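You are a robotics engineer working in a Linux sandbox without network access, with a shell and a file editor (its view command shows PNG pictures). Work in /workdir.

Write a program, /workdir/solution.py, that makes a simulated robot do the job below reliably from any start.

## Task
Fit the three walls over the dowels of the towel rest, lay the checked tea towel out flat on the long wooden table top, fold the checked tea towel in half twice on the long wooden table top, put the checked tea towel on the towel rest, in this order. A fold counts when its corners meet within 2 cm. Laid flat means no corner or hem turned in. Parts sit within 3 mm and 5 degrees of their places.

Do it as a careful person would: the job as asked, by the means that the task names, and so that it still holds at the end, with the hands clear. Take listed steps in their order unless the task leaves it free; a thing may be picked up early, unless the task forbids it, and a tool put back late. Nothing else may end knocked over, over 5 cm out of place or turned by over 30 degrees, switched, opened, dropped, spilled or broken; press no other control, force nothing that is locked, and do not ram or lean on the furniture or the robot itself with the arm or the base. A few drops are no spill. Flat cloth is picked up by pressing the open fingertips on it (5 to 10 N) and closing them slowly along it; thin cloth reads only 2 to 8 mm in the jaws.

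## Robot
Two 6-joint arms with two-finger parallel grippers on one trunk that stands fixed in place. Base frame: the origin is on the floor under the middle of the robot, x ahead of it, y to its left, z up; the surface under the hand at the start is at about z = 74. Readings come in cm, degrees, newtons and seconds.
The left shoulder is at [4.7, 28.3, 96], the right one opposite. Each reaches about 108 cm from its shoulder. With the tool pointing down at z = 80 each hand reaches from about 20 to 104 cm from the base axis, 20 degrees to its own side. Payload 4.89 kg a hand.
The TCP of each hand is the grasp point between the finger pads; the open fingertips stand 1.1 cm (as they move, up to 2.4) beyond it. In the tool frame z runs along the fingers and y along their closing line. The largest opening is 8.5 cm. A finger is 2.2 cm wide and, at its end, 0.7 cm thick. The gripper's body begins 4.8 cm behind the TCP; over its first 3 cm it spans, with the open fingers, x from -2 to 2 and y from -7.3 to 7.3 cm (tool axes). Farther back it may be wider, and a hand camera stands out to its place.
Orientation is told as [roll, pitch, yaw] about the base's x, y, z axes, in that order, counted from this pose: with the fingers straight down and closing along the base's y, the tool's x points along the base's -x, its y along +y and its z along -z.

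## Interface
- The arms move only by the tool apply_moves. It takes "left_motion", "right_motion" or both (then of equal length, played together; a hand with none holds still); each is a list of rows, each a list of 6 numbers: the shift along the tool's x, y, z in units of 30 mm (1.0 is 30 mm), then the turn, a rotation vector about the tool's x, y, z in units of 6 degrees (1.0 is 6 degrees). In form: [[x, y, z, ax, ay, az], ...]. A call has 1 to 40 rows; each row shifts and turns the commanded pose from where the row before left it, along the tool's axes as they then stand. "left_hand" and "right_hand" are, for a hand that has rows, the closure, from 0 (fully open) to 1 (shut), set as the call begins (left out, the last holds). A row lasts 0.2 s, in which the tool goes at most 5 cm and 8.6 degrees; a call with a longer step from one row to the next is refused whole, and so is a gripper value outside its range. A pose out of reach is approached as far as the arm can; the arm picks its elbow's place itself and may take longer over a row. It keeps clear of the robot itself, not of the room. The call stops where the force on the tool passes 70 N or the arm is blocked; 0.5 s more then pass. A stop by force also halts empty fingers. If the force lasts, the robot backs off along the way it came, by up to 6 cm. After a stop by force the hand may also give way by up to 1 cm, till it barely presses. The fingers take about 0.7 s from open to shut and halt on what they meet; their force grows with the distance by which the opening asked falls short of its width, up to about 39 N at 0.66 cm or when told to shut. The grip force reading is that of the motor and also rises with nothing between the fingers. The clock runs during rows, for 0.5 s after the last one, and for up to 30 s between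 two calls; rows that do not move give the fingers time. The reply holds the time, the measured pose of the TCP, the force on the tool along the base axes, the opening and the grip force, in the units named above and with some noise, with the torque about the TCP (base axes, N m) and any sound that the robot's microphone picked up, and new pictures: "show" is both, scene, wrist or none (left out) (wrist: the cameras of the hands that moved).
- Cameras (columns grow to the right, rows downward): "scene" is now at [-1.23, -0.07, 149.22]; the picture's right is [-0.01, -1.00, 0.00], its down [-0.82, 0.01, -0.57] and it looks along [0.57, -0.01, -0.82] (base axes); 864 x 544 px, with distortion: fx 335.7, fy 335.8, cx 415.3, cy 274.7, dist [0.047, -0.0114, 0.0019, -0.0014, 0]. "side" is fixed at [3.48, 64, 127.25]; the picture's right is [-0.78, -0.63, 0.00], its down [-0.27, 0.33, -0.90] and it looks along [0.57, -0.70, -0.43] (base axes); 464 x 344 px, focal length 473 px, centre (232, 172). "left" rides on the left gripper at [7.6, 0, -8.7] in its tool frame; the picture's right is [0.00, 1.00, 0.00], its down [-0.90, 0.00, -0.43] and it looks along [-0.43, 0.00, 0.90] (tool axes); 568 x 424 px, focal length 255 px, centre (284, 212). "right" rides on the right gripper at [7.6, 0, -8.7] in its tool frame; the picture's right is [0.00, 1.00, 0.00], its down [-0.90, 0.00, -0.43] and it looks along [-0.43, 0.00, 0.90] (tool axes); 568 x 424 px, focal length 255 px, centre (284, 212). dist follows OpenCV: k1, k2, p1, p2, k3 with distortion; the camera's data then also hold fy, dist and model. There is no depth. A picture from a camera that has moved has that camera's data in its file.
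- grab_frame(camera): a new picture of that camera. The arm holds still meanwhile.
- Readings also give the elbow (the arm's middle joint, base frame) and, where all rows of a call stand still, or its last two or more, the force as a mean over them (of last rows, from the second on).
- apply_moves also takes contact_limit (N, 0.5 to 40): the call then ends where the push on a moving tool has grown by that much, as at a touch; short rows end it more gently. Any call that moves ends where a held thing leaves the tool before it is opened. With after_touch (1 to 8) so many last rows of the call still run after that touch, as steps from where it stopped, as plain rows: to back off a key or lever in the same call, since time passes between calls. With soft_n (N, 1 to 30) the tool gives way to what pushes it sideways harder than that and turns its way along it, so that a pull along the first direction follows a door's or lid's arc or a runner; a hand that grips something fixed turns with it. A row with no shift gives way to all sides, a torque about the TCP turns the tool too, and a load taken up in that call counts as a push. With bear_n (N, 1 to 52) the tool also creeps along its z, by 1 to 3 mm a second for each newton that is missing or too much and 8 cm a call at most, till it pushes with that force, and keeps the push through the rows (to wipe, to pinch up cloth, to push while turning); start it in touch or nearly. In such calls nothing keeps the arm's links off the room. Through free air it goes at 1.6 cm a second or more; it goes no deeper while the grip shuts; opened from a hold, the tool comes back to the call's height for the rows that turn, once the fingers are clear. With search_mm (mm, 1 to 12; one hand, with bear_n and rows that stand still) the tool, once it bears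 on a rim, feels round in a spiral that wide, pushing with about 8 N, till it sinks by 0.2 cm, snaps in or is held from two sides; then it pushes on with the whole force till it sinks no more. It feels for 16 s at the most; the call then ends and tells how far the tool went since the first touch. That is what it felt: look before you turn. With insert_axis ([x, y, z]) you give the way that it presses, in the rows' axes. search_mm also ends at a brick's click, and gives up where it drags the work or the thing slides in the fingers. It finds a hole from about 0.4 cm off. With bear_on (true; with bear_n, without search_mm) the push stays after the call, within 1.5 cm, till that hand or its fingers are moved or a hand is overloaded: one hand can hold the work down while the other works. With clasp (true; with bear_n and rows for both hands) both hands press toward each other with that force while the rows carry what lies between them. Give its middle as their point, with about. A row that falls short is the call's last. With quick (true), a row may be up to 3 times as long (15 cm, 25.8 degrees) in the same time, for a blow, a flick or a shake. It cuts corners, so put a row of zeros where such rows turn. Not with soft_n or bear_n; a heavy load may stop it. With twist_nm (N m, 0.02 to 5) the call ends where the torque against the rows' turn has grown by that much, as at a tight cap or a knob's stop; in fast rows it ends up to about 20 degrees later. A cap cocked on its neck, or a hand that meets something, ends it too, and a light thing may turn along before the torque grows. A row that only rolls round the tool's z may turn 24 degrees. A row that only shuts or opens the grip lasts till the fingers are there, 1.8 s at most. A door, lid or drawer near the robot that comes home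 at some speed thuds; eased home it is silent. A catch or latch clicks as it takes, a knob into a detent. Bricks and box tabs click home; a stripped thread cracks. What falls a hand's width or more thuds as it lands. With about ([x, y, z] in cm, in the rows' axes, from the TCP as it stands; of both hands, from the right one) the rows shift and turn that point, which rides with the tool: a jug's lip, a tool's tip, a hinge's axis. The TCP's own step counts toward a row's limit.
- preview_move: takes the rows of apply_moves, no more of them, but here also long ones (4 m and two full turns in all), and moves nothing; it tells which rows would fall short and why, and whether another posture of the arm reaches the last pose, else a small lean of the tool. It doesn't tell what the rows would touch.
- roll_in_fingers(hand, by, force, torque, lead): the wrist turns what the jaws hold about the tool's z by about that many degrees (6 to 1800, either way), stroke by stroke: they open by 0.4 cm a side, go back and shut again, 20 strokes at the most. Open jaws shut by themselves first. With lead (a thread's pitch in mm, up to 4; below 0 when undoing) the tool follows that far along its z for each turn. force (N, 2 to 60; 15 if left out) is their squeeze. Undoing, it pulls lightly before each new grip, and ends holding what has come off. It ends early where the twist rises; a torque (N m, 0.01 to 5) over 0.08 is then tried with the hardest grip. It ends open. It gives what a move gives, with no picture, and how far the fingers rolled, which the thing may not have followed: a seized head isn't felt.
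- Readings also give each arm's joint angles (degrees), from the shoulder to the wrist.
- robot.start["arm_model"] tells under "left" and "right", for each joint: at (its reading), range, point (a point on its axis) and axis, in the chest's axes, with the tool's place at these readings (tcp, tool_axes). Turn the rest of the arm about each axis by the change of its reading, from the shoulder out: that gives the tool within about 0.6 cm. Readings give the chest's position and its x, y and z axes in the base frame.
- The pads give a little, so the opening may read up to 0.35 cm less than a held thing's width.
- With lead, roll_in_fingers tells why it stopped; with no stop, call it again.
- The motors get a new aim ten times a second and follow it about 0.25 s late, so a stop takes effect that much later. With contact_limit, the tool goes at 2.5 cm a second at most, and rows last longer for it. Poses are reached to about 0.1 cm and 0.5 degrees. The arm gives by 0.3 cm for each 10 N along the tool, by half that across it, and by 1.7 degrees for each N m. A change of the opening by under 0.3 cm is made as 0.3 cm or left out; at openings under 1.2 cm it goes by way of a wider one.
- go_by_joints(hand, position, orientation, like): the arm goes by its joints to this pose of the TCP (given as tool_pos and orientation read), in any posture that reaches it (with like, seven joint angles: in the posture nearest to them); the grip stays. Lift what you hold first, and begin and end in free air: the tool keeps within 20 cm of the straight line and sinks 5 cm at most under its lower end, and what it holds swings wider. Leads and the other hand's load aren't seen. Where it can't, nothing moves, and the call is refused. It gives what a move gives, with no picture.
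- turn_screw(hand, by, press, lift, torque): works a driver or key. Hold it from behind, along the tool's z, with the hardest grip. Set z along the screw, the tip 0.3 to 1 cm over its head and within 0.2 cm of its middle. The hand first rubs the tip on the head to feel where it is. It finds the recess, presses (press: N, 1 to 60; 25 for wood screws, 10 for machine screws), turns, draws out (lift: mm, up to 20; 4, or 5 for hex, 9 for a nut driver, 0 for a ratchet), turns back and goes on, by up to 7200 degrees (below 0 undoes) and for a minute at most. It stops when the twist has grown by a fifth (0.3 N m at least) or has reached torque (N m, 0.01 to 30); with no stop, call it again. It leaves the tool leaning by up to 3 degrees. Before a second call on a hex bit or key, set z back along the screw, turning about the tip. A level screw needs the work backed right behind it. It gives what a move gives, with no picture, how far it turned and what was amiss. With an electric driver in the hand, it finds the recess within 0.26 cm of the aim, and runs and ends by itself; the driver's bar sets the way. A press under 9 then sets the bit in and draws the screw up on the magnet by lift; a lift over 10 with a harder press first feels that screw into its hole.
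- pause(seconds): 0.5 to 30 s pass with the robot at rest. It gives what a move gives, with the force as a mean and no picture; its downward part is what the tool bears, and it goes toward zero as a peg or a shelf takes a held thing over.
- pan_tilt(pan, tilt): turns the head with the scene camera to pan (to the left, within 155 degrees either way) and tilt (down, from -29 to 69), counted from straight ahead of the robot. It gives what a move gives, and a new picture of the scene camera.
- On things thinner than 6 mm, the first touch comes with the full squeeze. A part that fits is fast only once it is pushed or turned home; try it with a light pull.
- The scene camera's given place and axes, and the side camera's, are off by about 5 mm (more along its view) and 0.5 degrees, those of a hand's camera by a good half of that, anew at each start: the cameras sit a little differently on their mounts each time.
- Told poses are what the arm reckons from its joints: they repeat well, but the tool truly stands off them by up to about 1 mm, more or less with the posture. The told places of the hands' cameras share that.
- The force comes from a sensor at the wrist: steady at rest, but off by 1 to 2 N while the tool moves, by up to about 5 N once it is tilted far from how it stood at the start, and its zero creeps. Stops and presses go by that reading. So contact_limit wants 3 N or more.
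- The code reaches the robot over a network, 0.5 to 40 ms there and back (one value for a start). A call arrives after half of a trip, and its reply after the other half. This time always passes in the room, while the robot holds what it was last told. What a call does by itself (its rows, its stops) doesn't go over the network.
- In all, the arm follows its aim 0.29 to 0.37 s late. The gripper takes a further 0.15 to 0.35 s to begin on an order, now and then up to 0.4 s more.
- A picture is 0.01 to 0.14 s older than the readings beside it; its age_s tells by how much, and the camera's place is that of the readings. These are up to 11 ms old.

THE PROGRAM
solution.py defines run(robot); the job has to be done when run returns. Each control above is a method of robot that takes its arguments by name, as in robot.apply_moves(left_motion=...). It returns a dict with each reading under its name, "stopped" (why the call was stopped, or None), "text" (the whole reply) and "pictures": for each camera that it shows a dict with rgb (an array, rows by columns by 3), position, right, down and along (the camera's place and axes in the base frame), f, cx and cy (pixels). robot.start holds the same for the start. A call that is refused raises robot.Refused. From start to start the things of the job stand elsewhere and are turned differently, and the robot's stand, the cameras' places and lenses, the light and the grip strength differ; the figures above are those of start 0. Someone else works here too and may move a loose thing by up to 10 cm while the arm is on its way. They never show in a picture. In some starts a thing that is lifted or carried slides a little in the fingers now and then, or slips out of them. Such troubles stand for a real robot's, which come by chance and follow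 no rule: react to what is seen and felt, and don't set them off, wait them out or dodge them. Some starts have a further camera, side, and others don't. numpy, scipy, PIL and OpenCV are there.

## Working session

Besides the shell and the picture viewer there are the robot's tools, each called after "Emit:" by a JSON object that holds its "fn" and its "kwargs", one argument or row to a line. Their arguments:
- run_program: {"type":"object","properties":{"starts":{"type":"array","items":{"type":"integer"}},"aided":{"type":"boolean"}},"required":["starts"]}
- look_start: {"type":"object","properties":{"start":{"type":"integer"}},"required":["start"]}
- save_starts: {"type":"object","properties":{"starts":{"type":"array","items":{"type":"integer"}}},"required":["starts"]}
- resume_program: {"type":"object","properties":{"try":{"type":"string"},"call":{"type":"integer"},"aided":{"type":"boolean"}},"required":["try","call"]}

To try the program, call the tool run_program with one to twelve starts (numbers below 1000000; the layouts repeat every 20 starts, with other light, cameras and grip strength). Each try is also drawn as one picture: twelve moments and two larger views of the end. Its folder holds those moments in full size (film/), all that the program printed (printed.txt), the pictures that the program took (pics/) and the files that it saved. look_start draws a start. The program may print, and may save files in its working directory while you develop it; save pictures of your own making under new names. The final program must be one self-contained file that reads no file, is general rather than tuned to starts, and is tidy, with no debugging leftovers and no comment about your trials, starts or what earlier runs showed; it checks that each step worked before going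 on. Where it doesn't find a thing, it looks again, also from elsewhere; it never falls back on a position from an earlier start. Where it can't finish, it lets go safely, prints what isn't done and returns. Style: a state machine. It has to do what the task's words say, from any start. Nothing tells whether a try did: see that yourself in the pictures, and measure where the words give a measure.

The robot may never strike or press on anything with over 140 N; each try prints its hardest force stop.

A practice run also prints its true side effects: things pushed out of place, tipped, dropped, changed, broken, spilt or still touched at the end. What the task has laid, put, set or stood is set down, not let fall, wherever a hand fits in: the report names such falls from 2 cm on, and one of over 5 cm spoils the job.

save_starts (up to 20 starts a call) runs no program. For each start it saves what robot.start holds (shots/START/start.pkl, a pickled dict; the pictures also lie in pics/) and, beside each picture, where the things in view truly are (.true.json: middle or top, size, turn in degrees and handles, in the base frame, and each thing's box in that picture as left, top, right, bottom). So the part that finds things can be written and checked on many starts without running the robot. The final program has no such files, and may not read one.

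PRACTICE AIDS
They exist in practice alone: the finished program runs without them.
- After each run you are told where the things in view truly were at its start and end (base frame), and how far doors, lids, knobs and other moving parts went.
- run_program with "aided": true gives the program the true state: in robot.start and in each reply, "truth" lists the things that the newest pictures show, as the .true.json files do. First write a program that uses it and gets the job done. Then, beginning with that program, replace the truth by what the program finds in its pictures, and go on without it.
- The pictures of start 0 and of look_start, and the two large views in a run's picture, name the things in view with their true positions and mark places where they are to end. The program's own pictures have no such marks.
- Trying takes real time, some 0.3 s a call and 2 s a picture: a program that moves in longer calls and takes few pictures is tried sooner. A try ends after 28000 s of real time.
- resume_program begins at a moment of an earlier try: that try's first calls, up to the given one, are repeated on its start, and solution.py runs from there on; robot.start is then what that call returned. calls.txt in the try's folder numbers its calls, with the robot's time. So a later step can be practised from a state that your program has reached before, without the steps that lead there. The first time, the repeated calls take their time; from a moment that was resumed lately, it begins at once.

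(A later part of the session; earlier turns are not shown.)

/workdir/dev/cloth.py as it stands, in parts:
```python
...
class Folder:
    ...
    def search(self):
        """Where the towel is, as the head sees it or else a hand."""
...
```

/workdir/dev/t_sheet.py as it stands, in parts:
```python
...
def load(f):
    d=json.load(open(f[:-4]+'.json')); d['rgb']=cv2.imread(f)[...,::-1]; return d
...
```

```bash
cd /workdir; for s in 1000 1003 1007 1011 1014 1019; do echo "== $s"; grep -E "STACK|SETBACK|short" runs/065_start$s/log.txt | cut -c1-200; done; python3 dev/seq.py 065 | cut -c1-170
```

```text
== 1000
== 1003
[ 646|271.9]    short right [41.51 -4.96 90.44 90.11  0.19  4.2 ] [41.32 -4.69 92.37 89.85  0.    0.  ]
[ 646|271.9] SETBACK lay_again the right hand's move ended early: out of reach
[1228|461.6] STACK fold dx [ 0.6  0.  -1.3  0.6] dy [-0.1  0.1  0.4 -0.4] z [0.4 0.8 0.2 0.2] max3 2.02 top 75.70 size [15.2 22.1] frame [51.6  7.2  1.8]
[1564|508.1] STACK D dx [ 0.7  0.1 -1.2  0.5] dy [-0.3  0.   0.5 -0.2] z [0.3 0.9 0.2 0.1] max3 2.06 top 75.80 size [15.3 22.3] frame [50.7  8.1  7.4]
[1794|555.5] STACK D dx [ 0.7  0.1 -1.1  0.4] dy [-0.3  0.   0.5 -0.3] z [0.3 1.  0.1 0.2] max3 1.94 top 75.80 size [15.2 22.3] frame [51.3  8.1  3.6]
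[2045|603.0] STACK B dx [ 0.6 -0.3 -0.8  0.5] dy [-0.3  0.1  0.6 -0.5] z [0.4 0.9 0.1 0.2] max3 1.75 top 75.50 size [15.4 22.3] frame [50.1  8.1  8.5]
[2077|615.5] STACK press dx [ 0.6 -0.3 -0.8  0.5] dy [-0.3  0.1  0.6 -0.4] z [0.5 1.  0.1 0.2] max3 1.70 top 75.30 size [15.4 22.3] frame [50.1  8.1  8.5]
[2459|667.1] STACK C dx [ 0.7 -0.5 -0.7  0.6] dy [-0.3  0.2  0.4 -0.4] z [0.5 0.9 0.1 0.2] max3 1.63 top 75.60 size [15.5 22.2] frame [50.1  8.   7.9]
[2763|713.5] STACK D dx [ 0.7 -0.1 -1.1  0.5] dy [-0.4  0.2  0.5 -0.3] z [0.3 0.9 0.1 0.1] max3 2.07 top 75.60 size [15.4 22.3] frame [51.1  7.9  4.4]
== 1007
[1008|432.2] STACK fold dx [-0.1 -0.6  0.   0.7] dy [-0.   0.3  0.2 -0.4] z [0.4 0.3 1.1 1.1] max3 1.68 top 75.60 size [15.3 22.4] frame [52.1 12.8  0.6]
[1336|482.7] STACK B dx [ 0.7 -1.3 -0.1  0.7] dy [-0.2  0.6  0.3 -0.6] z [0.3 0.4 1.2 1.1] max3 2.43 top 75.70 size [15.4 22.3] frame [51.2 13.1  5.7]
[1371|495.4] STACK press dx [ 0.7 -1.3 -0.2  0.7] dy [-0.2  0.6  0.3 -0.6] z [0.2 0.4 1.1 1.1] max3 2.43 top 75.70 size [15.5 22.3] frame [51.2 13.1  5.2]
[1622|548.3] STACK B dx [ 0.8 -0.6 -0.8  0.7] dy [-0.   0.8  0.1 -0.8] z [0.2 0.3 1.1 1.3] max3 2.22 top 76.10 size [15.7 22.4] frame [50.5 13.1  7.4]
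[1643|561.2] STACK press dx [ 0.8 -0.6 -0.8  0.7] dy [ 0.   0.7  0.1 -0.8] z [0.3 0.3 1.  1.4] max3 2.26 top 76.10 size [15.7 22.4] frame [50.4 13.1  5.2]
== 1011
[1009|441.4] STACK fold dx [ 0.2 -0.8  0.   0.5] dy [ 0.1  0.  -0.2  0. ] z [0.3 0.1 1.4 0.9] max3 1.54 top 75.70 size [15.  22.2] frame [51.8 12.5  0.6]
[1032|453.9] STACK press dx [ 0.2 -0.8  0.1  0.5] dy [ 0.1  0.  -0.1  0. ] z [0.3 0.1 1.3 0.9] max3 1.53 top 75.70 size [14.9 22.2] frame [51.8 12.5  0. ]
[1412|501.8] STACK D dx [ 0.5 -0.8 -0.3  0.6] dy [ 0.   0.1 -0.  -0.1] z [0.3 0.1 1.4 0.9] max3 1.62 top 75.80 size [15.3 22. ] frame [51.  13.7  4. ]
[1450|514.5] STACK press dx [ 0.5 -0.8 -0.3  0.6] dy [ 0.   0.1 -0.  -0.1] z [0.3 0.1 1.4 0.9] max3 1.62 top 75.80 size [15.3 22. ] frame [51.  13.8  4.4]
[1698|562.9] STACK D dx [ 0.5 -0.8 -0.4  0.7] dy [ 0.   0.3 -0.1 -0.2] z [0.3 0.1 1.6 0.9] max3 1.73 top 76.00 size [15.4 22. ] frame [51.1 13.7  6. ]
[1719|575.5] STACK press dx [ 0.5 -0.8 -0.4  0.7] dy [-0.   0.2 -0.  -0.2] z [0.3 0.1 1.4 0.9] max3 1.73 top 76.00 size [15.3 22. ] frame [51.  13.7  6.1]
[1949|625.7] STACK C dx [ 0.6 -0.9 -0.5  0.8] dy [ 0.1  0.3 -0.1 -0.3] z [0.3 0.1 1.6 0.9] max3 1.94 top 75.90 size [15.3 22.1] frame [50.4 13.5  4.8]
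[1976|638.3] STACK press dx [ 0.6 -0.9 -0.4  0.7] dy [ 0.   0.4 -0.1 -0.4] z [0.3 0.1 1.5 0.9] max3 1.97 top 75.90 size [15.2 22. ] frame [50.5 13.6  5.4]
[2264|691.2] STACK B dx [ 0.6 -0.6 -0.6  0.6] dy [ 0.1  0.3 -0.1 -0.4] z [0.3 0.1 1.7 0.9] max3 1.81 top 75.90 size [15.2 22.1] frame [50.9 13.6  5. ]
[2298|703.9] STACK press dx [ 0.5 -0.7 -0.5  0.6] dy [ 0.1  0.3 -0.1 -0.3] z [0.3 0.1 1.6 0.9] max3 1.67 top 75.90 size [15.2 22.1] frame [50.9 13.6  4.8]
== 1014
[1526|537.3] STACK fold dx [ 0.3 -0.  -0.8  0.6] dy [ 0.   0.   0.3 -0.3] z [0.5 0.7 0.1 0.4] max3 1.55 top 75.50 size [15.1 22.2] frame [51.9 10.   0. ]
[1768|590.6] STACK B dx [ 0.4 -0.1 -0.9  0.6] dy [-0.3 -0.1  0.6 -0.2] z [0.6 0.9 0.1 0.4] max3 1.64 top 75.30 size [15.3 22.3] frame [50.6 11.   6.3]
[2089|646.9] STACK C dx [ 0.6  0.1 -1.3  0.6] dy [-0.3 -0.4  0.8 -0.1] z [0.6 0.8 0.1 0.5] max3 2.34 top 75.90 size [15.2 22.5] frame [50.1 11.1  6.4]
[2389|699.6] STACK D dx [ 0.7  0.2 -1.4  0.6] dy [-0.3 -0.4  0.9 -0.1] z [0.4 0.7 0.1 0.4] max3 2.44 top 76.00 size [15.2 22.6] frame [51.  10.8  5.2]
[2438|713.0] STACK press dx [ 0.7  0.2 -1.5  0.5] dy [-0.3 -0.4  0.8 -0.1] z [0.4 0.8 0.1 0.4] max3 2.49 top 76.00 size [15.2 22.6] frame [51. 11.  5.]
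== 1019
[1177|494.6] STACK fold dx [ 0.8  0.3 -1.6  0.4] dy [-0.1 -0.5  0.9 -0.4] z [0.7 1.9 0.3 0.5] max3 2.87 top 75.90 size [15.  22.4] frame [51.7 15.5  1.4]
[1219|506.6] STACK press dx [ 0.8  0.5 -1.7  0.3] dy [-0.2 -0.3  0.9 -0.4] z [0.7 1.9 0.2 0.5] max3 2.99 top 75.90 size [15.  22.4] frame [51.9 15.6  1.6]
[1545|558.0] STACK D dx [ 0.7  0.2 -1.2  0.3] dy [-0.1 -0.7  1.  -0.2] z [0.7 2.2 0.1 0.5] max3 2.98 top 76.20 size [15.  22.5] frame [50.9 16.3  6.1]
[1570|570.3] STACK press dx [ 0.6  0.3 -1.2  0.2] dy [-0.2 -0.4  0.9 -0.3] z [0.7 2.2 0.2 0.5] max3 2.83 top 76.20 size [15.  22.5] frame [51.1 16.4  5.4]
[1728|617.2] STACK B dx [ 0.6 -0.  -0.8  0.3] dy [-0.1 -0.8  1.  -0.2] z [0.8 2.2 0.2 0.6] max3 2.81 top 76.20 size [15.  22.5] frame [50.6 16.2  6.2]
[1762|629.5] STACK press dx [ 0.4  0.2 -0.9  0.2] dy [-0.1 -0.4  0.9 -0.3] z [0.7 2.3 0.2 0.5] max3 2.70 top 76.30 size [15.  22.5] frame [50.9 16.4  5.1]
[1969|680.3] STACK C dx [ 0.6 -0.1 -0.9  0.4] dy [-0.2 -0.6  1.1 -0.2] z [0.7 2.1 0.2 0.5] max3 2.68 top 76.10 size [15.  22.5] frame [50.2 16.2  6.5]
[2005|692.6] STACK press dx [ 0.6 -0.1 -0.9  0.4] dy [-0.1 -0.7  1.  -0.2] z [0.7 2.1 0.2 0.5] max3 2.68 top 76.10 size [15.  22.4] frame [50.2 16.2  6.5]
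== 065_start1000
 68 locate_re 0.21 81.4 [19.83 17.95] d5.97 a257  [0333] n9.7 s-0.11
 102 draw_out 0.17 82.2 [12.23 24.01] d4.72 a216 0.41
 175 double_ov 0.50 77.7 [23.55 39.24] d13.34 a622 0.24,0.41
 236 open_out 0.57 78.6 [26.33 38.57] d14.45 a717 0.12,0.41,0.29 [0323] n20.2 s-10.70
 269 draw_out 0.33 80.1 [14.52 37.24] d6.55 a397 0.41
 347 double_ov 0.57 76.4 [22.78 45.86] d10.40 a708 0.31,0.24
 396 open_out 0.72 77.5 [27.72 42.08] d9.67 a910 0.36,0.24 [0033] n16.7 s5.77
 443 lay_again 0.63 77.9 [21.92 41.32] d3.91 a812 0.24,0.36 [3030] n15.7 s0.25
 493 lay_again 0.70 77.1 [22.68 43.59] d4.48 a887 0.29,0.48 [3230] n18.4 s3.61
 538 lay_again 0.85 76.8 [27.18 43.11] d2.42 a1082 0.31,0.24 [3033] n25.2 s-0.11
 588 lay_again 0.88 76.3 [26.9  44.44] d1.89 a1134 0.24,0.24 [3303] n25.6 s-2.15
 626 draw_out 0.36 77.9 [16.19 39.12] d6.36 a435 0.31
 701 double_ov 0.57 76.5 [21.77 48.55] d10.90 a697 0.24,0.29
== 065_start1003
 67 locate_re 0.26 81.0 [20.7  21.34] d6.86 a320  [1003] n12.2 s6.20
 105 draw_out 0.26 80.8 [13.69 32.88] d4.17 a329 0.39
 180 double_ov 0.60 77.0 [21.97 46.86] d10.90 a722 0.31,1.48
 227 open_out 0.87 77.1 [28.57 41.7 ] d4.76 a1100 0.2,0.28 [3303] n23.6 s-1.54
   ! 271.9 lay_again the right hand's move ended early: out of reach
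 287 put_towel 0.87 77.9 [25.87 44.44] d1.45 a1115  [3333] n25.2 s-0.77
 321 pull_diag 1.00 74.8 [29.27 44.28] d0.68 a1276  [3333] n28.3 s0.70
 349 pull_hems 0.99 74.7 [29.28 44.17] d0.79 a1273  [3333] n28.5 s0.91
None [3333] n28.5 s0.91
 375 square_up 1.00 74.8 [29.28 44.21] d0.64 a1275  [3333] n28.4 s-0.56
 410 fold_acro 0.52 75.4 [29.69 22.22] d0.64 a644 0.28,0.31
 461 fold_alon 0.26 75.7 [15.15 22.08] d0.69 a322 0.45,0.53
 508 even_up 0.27 75.8 [15.3  22.26] d0.71 a329 0.39,0.36
 555 even_up 0.27 75.8 [15.21 22.32] d0.68 a328 0.45,0.36
 603 even_up 0.27 75.5 [15.4  22.28] d0.88 a331 0.45,0.36
 615 even_up 0.27 75.3 [15.37 22.28] d0.82 a331 
 667 even_up 0.27 75.6 [15.5  22.22] d0.88 a332 0.45,0.36
 713 even_up 0.27 75.6 [15.4  22.28] d0.86 a330 0.45,0.36
== 065_start1007
 69 locate_re 0.25 80.9 [18.8  21.41] d7.05 a310  [3302] n9.4 s3.50
 111 draw_out 0.31 79.7 [18.93 28.62] d10.50 a393 0.19
 198 double_ov 0.68 76.6 [28.11 43.8 ] d16.79 a863 0.16,0.29,0.35 [0313] n8.2 s-6.75
 249 lay_again 0.84 75.9 [25.17 44.17] d2.15 a1071 0.29,0.29 [3333] n21.8 s1.20
 295 pull_diag 1.00 74.8 [29.15 44.41] d0.77 a1274  [3333] n28.7 s-0.07
 328 pull_hems 1.00 74.7 [29.46 44.51] d0.68 a1290  [3333] n28.7 s-0.87
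None [3333] n28.7 s-0.87
 374 fold_acro 0.51 75.1 [29.83 22.22] d0.75 a650 0.29,0.29
 432 fold_alon 0.26 75.6 [15.3  22.38] d0.69 a330 0.35,0.45
 482 even_up 0.27 75.7 [15.43 22.31] d0.71 a332 0.35,0.40
 495 even_up 0.27 75.7 [15.45 22.29] d0.74 a332 
 548 even_up 0.27 76.1 [15.66 22.42] d1.10 a334 0.35,0.32
 561 even_up 0.27 76.1 [15.66 22.37] d1.07 a335 
 619 even_up 0.30 79.7 [19.33 26.67] d5.32 a386 0.29,0.67
None [0300] n13.0 s-4.91
 653 draw_out 0.29 80.7 [11.1  39.88] d3.66 a360 0.24
 729 double_ov 0.47 77.4 [17.97 43.35] d8.33 a575 0.48,0.29 [2030] n5.6 s-0.18
== 065_start1011
 69 locate_re 0.25 81.2 [18.99 21.01] d6.45 a302  [0302] n9.6 s5.69
 108 draw_out 0.27 79.5 [15.92 28.63] d6.47 a337 0.29
 186 double_ov 0.55 77.0 [20.68 46.59] d10.84 a650 0.35,0.35
 249 open_out 0.92 75.5 [28.8  42.95] d2.28 a1168 0.24,0.0,0.24 [3332] n26.7 s1.11
 288 pull_diag 0.98 74.8 [28.89 43.84] d0.82 a1243  [3333] n28.5 s1.42
 319 pull_hems 1.00 74.8 [29.09 44.04] d0.76 a1260  [3333] n28.5 s0.63
None [3333] n28.5 s0.63
 347 square_up 1.00 74.9 [29.29 44.24] d0.85 a1272  [3333] n28.6 s-0.01
 384 fold_acro 0.51 75.4 [29.69 22.02] d0.85 a635 0.33,0.29
 441 fold_alon 0.28 75.7 [15.   22.16] d0.80 a319 0.48,0.59
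 453 even_up 0.28 75.7 [14.95 22.22] d0.70 a319 
 501 even_up 0.26 75.8 [15.29 21.99] d0.81 a322 0.44,0.40
 514 even_up 0.26 75.8 [15.27 21.97] d0.84 a322 
 562 even_up 0.27 76.0 [15.37 21.99] d0.82 a324 0.44,0.35
 575 even_up 0.27 76.0 [15.31 22.  ] d0.80 a322 
 625 even_up 0.27 75.9 [15.3  22.08] d0.92 a323 0.48,0.35
 638 even_up 0.27 75.9 [15.19 22.04] d0.83 a320 
 691 even_up 0.27 75.9 [15.22 22.08] d0.71 a323 0.55,0.35
 703 even_up 0.27 75.9 [15.22 22.11] d0.84 a322 
== 065_start1014
 69 locate_re 0.22 81.0 [22.59 16.88] d6.81 a278  [0001] n17.4 s-1.10
 105 draw_out 0.24 83.3 [14.58 28.83] d5.20 a294 0.4
 179 double_ov 0.50 76.8 [21.82 48.57] d13.55 a586 0.29,0.21
 236 open_out 0.89 76.1 [28.95 42.  ] d4.79 a1126 0.0,0.25,0.25 [3303] n23.5 s-3.55
 285 lay_again 0.76 76.8 [24.02 44.39] d5.80 a969 0.36,0.25 [0033] n16.7 s-2.94
 331 lay_again 0.82 77.6 [25.17 44.5 ] d2.28 a1050 0.25,0.25 [3333] n23.7 s-0.87
 373 pull_diag 1.00 74.6 [29.23 44.67] d0.70 a1283  [3333] n28.8 s1.13
 405 pull_hems 1.00 74.6 [29.29 44.44] d0.72 a1279  [3333] n28.7 s0.95
None [3333] n28.7 s0.95
 434 square_up 1.00 74.7 [29.35 44.46] d0.66 a1285  [3333] n28.6 s-0.19
 472 fold_acro 0.52 75.5 [29.9  22.22] d0.65 a648 0.29,0.29
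 537 fold_alon 0.28 75.5 [15.15 22.22] d0.77 a323 0.32,0.55
 590 even_up 0.27 75.3 [15.27 22.26] d0.70 a328 0.51,0.36
 646 even_up 0.27 75.9 [15.15 22.47] d0.84 a328 0.47,0.36
 699 even_up 0.27 76.0 [15.18 22.58] d0.83 a329 0.47,0.32
 713 even_up 0.27 76.0 [15.16 22.6 ] d0.80 a329 
== 065_start1019
 67 locate_re 0.27 81.6 [20.32 19.76] d5.91 a306  [0102] n9.8 s2.82
 103 draw_out 0.32 79.4 [25.82 19.16] d6.02 a374 0.18
 176 double_ov 0.44 77.5 [17.85 44.45] d8.67 a526 0.37,1.18
 228 open_out 0.65 78.6 [26.06 40.4 ] d13.01 a805 0.22,0.22 [1330] n8.4 s4.14
 277 lay_again 0.80 77.3 [24.37 44.28] d1.80 a1013 0.3,0.3 [1333] n21.7 s-0.67
 316 pull_diag 0.95 75.6 [28.41 44.14] d1.71 a1206  [1333] n28.0 s2.28
 344 pull_hems 0.97 75.6 [28.81 44.09] d1.25 a1244  [1333] n28.0 s1.29
 376 unbend 0.97 75.4 [28.79 44.17] d1.16 a1244  [3333] n28.4 s1.75
None [3333] n28.4 s1.75
 402 square_up 0.99 75.4 [29.1  44.11] d0.70 a1263  [3333] n28.5 s-0.14
 438 fold_acro 0.52 75.7 [29.69 22.22] d0.63 a643 0.3,0.3
 494 fold_alon 0.27 75.9 [14.98 22.38] d0.69 a322 0.37,0.48
 506 even_up 0.26 75.9 [15.   22.39] d0.68 a323 
 558 even_up 0.27 76.2 [15.02 22.5 ] d0.84 a324 0.33,0.37
 570 even_up 0.27 76.2 [15.   22.52] d0.75 a325 
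 617 even_up 0.27 76.2 [14.99 22.52] d0.87 a324 0.33,0.41
 629 even_up 0.27 76.3 [14.97 22.54] d0.76 a325 
 680 even_up 0.27 76.1 [14.99 22.53] d0.93 a325 0.33,0.41
 692 even_up 0.27 76.1 [14.99 22.45] d0.98 a323 
```

```bash
cd /workdir; python3 - <<'E'
import re,glob,ast,numpy as np
for d in sorted(glob.glob('runs/06[235]_*')):
    K=None
    for l in open(d+'/log.txt'):
        m=re.search(r'seen (\[\[.*\]\]) ([\d.]+) ([\d.]+)',l)
        if m: K=np.array(ast.literal_eval(m.group(1)))
        if 'curls' in l:
            c=K[:,:2].mean(0); z=[K[np.argmax((K[:,:2]-c)@np.array(q)),2]-74 for q in ((-1,-1),(-1,1),(1,-1),(1,1))]
            print(d[5:],l.strip().split('curls')[1],'z',np.round(z,1))
        if 'flap w' in l: print('      ',l.strip()[:60])
        if 'STATE fold_across' in l:
            c=K[:,:2].mean(0); print('       folded with z',np.round([K[np.argmax((K[:,:2]-c)@np.array(q)),2]-74 for q in ((-1,-1),(-1,1),(1,-1),(1,1))],1))
E
grep -n "3[4-7][0-9]\.[0-9] " runs/065_start1019/trace.txt | grep -E "^[0-9]+:3[4-7]" | cut -c1-200 | head -30; python3 - <<'E'
import json,glob
for s in (6,10,13,7,12):
    for f in glob.glob(f'/workdir/shots/{s}/pics/*scene*.true.json')[:1]:
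        T=json.load(open(f)); T=T if isinstance(T,list) else T.get('things',T)
        print(s,[(t['name'],t.get('yaw',t.get('turn'))) for t in T if t['name']=='towel rest'])
E
grep -E "^5(5|6|7|8|9)[0-9]\.|^6[01][0-9]\." runs/065_start1007/trace.txt | cut -c1-220 | sed -n 8,40p
```

```text
062_start206  [0.23, 0.23, 0.22, 0.23] [0, 0, 0, 0] z [0.1 0.1 0.1 0.1]
       folded with z [0.1 0.1 0.1 0.1]
062_start210  [0.23, 0.1, 0.35, 0.22] [0, 0, 0, 0] z [0.1 0.1 0.1 0.1]
       folded with z [0.1 0.1 0.1 0.1]
062_start213  [1.47, -0.08, 0.24, 0.07] [0, 0, 0, 0] z [1.9 0.1 0.1 0.2]
       [1563|463.7]    flap w 0.17 [[80.8, -1.9, 74.1], [83.1, 41.9
062_start213  [0.5, -0.05, 0.21, 0.08] [0, 0, 0, 0] z [0.5 0.1 0.1 0.2]
       folded with z [0.5 0.1 0.1 0.2]
062_start214  [0.38, 0.52, 0.36, 0.11] [0, 0, 0, 0] z [0.4 0.1 0.1 0.2]
       folded with z [0.4 0.1 0.1 0.2]
063_start174  [2.92, 0.35, 0.5, 0.09] [1, 0, 0, 0] z [3.3 0.1 0.3 0.1]
       [ 706|303.5]    flap w 0.20 [[70.4, -5.6, 74.3], [72.1, 36.8
063_start174  [1.45, 0.24, 0.62, 0.03] [1, 0, 0, 0] z [2.5 0.1 0.3 0.1]
063_start219  [0.33, 1.52, 0.07, 0.38] [0, 1, 0, 0] z [0.5 0.1 0.1 0.4]
       [ 865|380.8]    flap w 0.00 [[29.3, 5.9, 74.5], [35.7, 48.2,
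065_start1003  [0.23, 0.52, 0.2, 0.22] [0, 0, 0, 0] z [0.1 0.2 0.1 0.3]
       folded with z [0.1 0.2 0.1 0.4]
065_start1007  [0.38, 0.23, 0.09, 0.24] [0, 0, 0, 0] z [0.1 0.1 0.1 0.2]
       folded with z [0.1 0.1 0.1 0.2]
065_start1011  [0.13, 0.38, 0.1, 0.52] [0, 0, 0, 0] z [0.2 0.1 0.1 0.8]
       folded with z [0.2 0.1 0.1 0.9]
065_start1014  [0.7, 0.2, 0.13, 0.22] [0, 0, 0, 0] z [0.6 0.1 0.1 0.1]
       folded with z [0.6 0.1 0.1 0.1]
065_start1019  [1.29, 0.36, 0.1, 0.93] [1, 0, 0, 0] z [1.6 0.1 0.1 1.3]
065_start1019  [0.62, 0.37, 0.21, 1.13] [0, 0, 0, 0] z [0.6 0.1 0.1 1.4]
       folded with z [0.6 0.1 0.1 1.4]
127:341.6 apply_moves [14] {'right_hand': 0.0} r [ 41.95 -31.95 108.48   0.1   -0.     0.  ] F[-0.5 -0.4  0.1] w8.51 g0  
128:344.8 apply_moves [13] {'left_hand': 0.0} l [ 45.3   24.07 117.41   0.3    0.2   -0.2 ] F[-0.4 -0.2 -0.1] w8.51 g0  
129:349.1 apply_moves [18, 18] {'left_hand': 0.0, 'right_hand': 0.0} l [ 33.38  48.92  83.38 -90.24  -1.57   9.9 ] F[ 0.2 -0.7 -0.4] w8.51 g0 r [31.57  0.58 83.45 90.1   0.   -0.1 ] F[-0.4 -0.7  0. ] 
130:351.7 apply_moves [10, 10] {'left_hand': 0.0, 'right_hand': 0.0} l [ 63.69  49.27  83.44 -89.9    0.1    0.1 ] F[-0.2  0.7  0.5] w8.51 g0 r [61.57 -0.62 83.41 90.1  -0.    0.  ] F[-0.4 -0.2  0.4] 
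131:354.4 apply_moves [10] {'right_hand': 0.47058823529411764} r [ 32.14   4.51  84.4  132.8    0.14  -0.01] F[ 0.  -0.4  0.2] w4.51 g0  
132:356.2 apply_moves [6] {} r [ 32.19   4.45  76.8  132.7    0.07   0.07] F[-0.6 -0.4  0.5] w4.51 g0  
133:357.8 apply_moves [1] {'right_hand': 1.0} r [ 32.19   4.44  76.82 132.9   -0.28   0.15] F[0.1 0.2 0.7] w0.15 g45  
134:360.4 apply_moves [10] {} r [ 38.74  10.49  77.08 133.     0.14  -0.  ] F[-0.4 -0.3  0.5] w0.15 g44  
135:363.2 apply_moves [11] {} r [ 32.34   4.61  79.44 133.06  21.76 -23.6 ] F[-0.9 -0.9 -0.6] w0.15 g45  
136:364.6 apply_moves [1] {'right_hand': 0.7058823529411764} r [ 32.32   4.63  79.54 133.06  21.76 -23.6 ] F[-0.5 -0.8 -0.6] w2.44 g0  
137:367.2 apply_moves [10] {} r [ 30.68   3.    88.35 132.9    0.06  -0.21] F[-0.3 -0.1  0.3] w2.44 g0  
138:372.5 apply_moves [23] {'right_hand': 0.0} r [ 42.12 -31.98 108.42   0.2    0.2    0.3 ] F[ 0.  -0.1  0.2] w8.51 g0  
139:376.7 apply_moves [18] {'left_hand': 0.0} l [ 46.23  24.41 117.36  -0.1   -0.1    0.  ] F[0.1 0.6 0.2] w8.51 g0  
6 [('towel rest', 89.0), ('towel rest', 89.0)]
10 [('towel rest', 84.0), ('towel rest', 84.0)]
13 [('towel rest', -91.0), ('towel rest', -91.0)]
7 [('towel rest', -94.0), ('towel rest', -94.0)]
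12 [('towel rest', -88.0), ('towel rest', -88.0)]
569.8 apply_moves [7] {'bear_n': 7.0} r [44.95  2.53 77.03 97.3   0.1   0.01] F[1.1 0.4 1.1] w4.51 g0  
571.3 apply_moves [4] {'bear_n': 7.0} r [44.97  2.55 76.6  97.3   0.1   0.01] F[ 0.3 -0.2  0.8] w4.51 g0  
572.8 apply_moves [4] {'bear_n': 7.0} r [45.02  2.55 76.44 97.3   0.24 -0.27] F[ 0.8 -1.2  7.2] w4.56 g1  
574.0 apply_moves [1] {'bear_n': 7.0, 'right_hand': 0.7352941176470589} r [45.15  2.59 76.66 97.6   0.26 -0.47] F[2.9 1.1 9.3] w2.37 g3  
579.7 apply_moves [1] {'bear_n': 7.0, 'right_hand': 1.0} r [44.98  2.62 76.74 97.6   0.34 -0.26] F[-0.7  0.1  8.1] w0.29 g9  
580.8 apply_moves [2] {'right_hand': 1.0} r [44.94  2.57 78.47 97.6   0.22 -0.17] F[0.3 0.4 0.7] w0.29 g10  
583.5 apply_moves [10] {} r [ 43.72   8.85  89.87  97.63 -44.74  -5.68] F[ 0.9 -0.1 -0.4] w0.29 g9  
586.4 apply_moves [11] {'left_hand': 0.23529411764705888} l [ 42.29  19.26  78.26 -82.66 -44.72  -5.84] F[ 0.9 -2.   0.1] w6.53 g0  
587.9 apply_moves [1] {'left_hand': 0.7058823529411764} l [ 42.28  19.26  78.26 -82.66 -44.72  -5.84] F[ 1.2 -1.9  0.1] w2.53 g0  
593.6 apply_moves [1] {'left_hand': 1.0} l [ 42.29  19.26  78.27 -82.76 -44.73  -5.76] F[ 0.9 -1.7  0.2] w0.67 g19  
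596.1 apply_moves [9, 9] {} l [ 42.45  18.03  89.29 -82.1   -0.11   0.09] F[ 0.  -0.1 -0.1] w0.64 g18 r [44.47  2.54 90.1  97.3   0.04 -0.3 ] F[0.8 1.3 0.6] w0.29 g9  
598.8 apply_moves [10, 10] {} l [ 54.72  19.12  96.37 -84.8    0.22  -0.18] F[-0.7  0.   0.2] w0.64 g18 r [56.16  3.58 96.28 95.3  -0.03  0.3 ] F[ 0.5 -0.3  0.9] w0.29 g9  
600.9 apply_moves [7, 7] {} l [ 65.89  18.24  95.15 -90.    -0.1   -0.  ] F[-0.2 -0.1 -0.4] w0.61 g17 r [65.97  2.7  95.21 90.   -0.1  -0.1 ] F[ 0.7 -0.3  1.7] w0.29 g9  
602.2 apply_moves [3, 3] {} l [ 65.88  18.25  95.17 -90.    -0.1   -0.1 ] F[-0.1 -0.6  0.2] w0.61 g17 r [65.95  2.73 95.22 90.   -0.1  -0.1 ] F[ 0.8 -0.3  1.5] w0.29 g9  
606.3 apply_moves [17, 17] {} l [ 49.85  18.49  79.57 -90.12  -0.31 -44.9 ] F[-1.2 -0.4  0.7] w0.29 g4 r [ 49.88   2.69  79.56  89.66  -0.16 -44.9 ] F[ 1.3 -0.4  0.1] w0.29 g10  
608.2 apply_moves [6, 6] {} l [ 45.96  18.24  79.47 -90.32   0.08 -44.9 ] F[-0.6  0.   0.3] w0.29 g5 r [ 45.94   2.68  79.45  90.16   0.24 -44.9 ] F[ 1.9 -0.7  0.4] w0.29 g9  
609.5 apply_moves [1, 1] {'left_hand': 0.7058823529411764, 'right_hand': 0.7058823529411764} l [ 45.96  18.24  79.47 -90.32   0.08 -44.9 ] F[-1.   0.1  0.8] w2.48 g0 r [ 45.94   2.68  79.45  90.16   0.24 -44.9 ] F[ 1.7 -
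612.1 apply_moves [9, 9] {} l [ 44.63  18.33  93.65 -90.1   -0.1    0.  ] F[ 0.2 -0.3 -0.5] w2.48 g0 r [44.5   2.72 93.65 90.4  -0.1  -0.5 ] F[ 0.8 -0.2  0.9] w2.48 g0  
616.0 apply_moves [16] {'right_hand': 0.0} r [ 42.06 -31.96 108.44  -0.2    0.1    0.2 ] F[0.9 0.9 1.1] w8.51 g0  
619.9 apply_moves [16] {'left_hand': 0.0} l [ 51.33  12.64 117.5    0.1   -0.2   -0.2 ] F[ 0.  -0.3  0. ] w8.51 g0  
```

```bash
cd /workdir; python3 - <<'E'
import json,glob
for s in range(20):
    seen={}
    for f in glob.glob(f'/workdir/shots/{s}/pics/*.true.json'):
        T=json.load(open(f)); T=T if isinstance(T,list) else T.get('things',T)
        for t in T: seen.setdefault(t['name'],t)
    r=seen['towel rest']; rc=r.get('centre'); tb=seen['long wooden table top']; e=(tb.get('top') or tb.get('centre'))[0]-35
    out=[(n[:12],round(t['centre'][0]-e,1),round(t['centre'][1]-rc[1],1),t.get('size')) for n,t in seen.items() if 'centre' in t and t['centre'][1]-rc[1]>60 and n in('cutlery cup',)]
    oth=[(n[:10],round(t['centre'][0]-e),round(t['centre'][1]-rc[1])) for n,t in seen.items() if 'centre' in t and t['centre'][1]-rc[1]>60 and n not in('cutlery cup',)]
    print(s,'e',e,'yaw',r.get('yaw'),out,oth)
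E
```

```text
0 e 29.0 yaw -85.0 [] []
1 e 19.0 yaw -89.0 [] []
2 e 24.0 yaw -90.0 [] []
3 e 29.0 yaw -96.0 [] []
4 e 29.0 yaw -95.0 [('cutlery cup', 34.5, 81.1, [5.5, 5.4, 8.5])] []
5 e 29.0 yaw -95.0 [] []
6 e 34.0 yaw 89.0 [] []
7 e 34.0 yaw -94.0 [] []
8 e 34.0 yaw -96.0 [] []
9 e 29.0 yaw -86.0 [] []
10 e 49.0 yaw 84.0 [] []
11 e 29.0 yaw -84.0 [] []
12 e 24.0 yaw -88.0 [] []
13 e 39.0 yaw -91.0 [] []
14 e 29.0 yaw 99.0 [] []
15 e 29.0 yaw -89.0 [] []
16 e 19.0 yaw 85.0 [] []
17 e 29.0 yaw -85.0 [] []
18 e 34.0 yaw -97.0 [('cutlery cup', 34.5, 82.0, [5.5, 5.4, 8.5])] []
19 e 29.0 yaw 91.0 [] []
```

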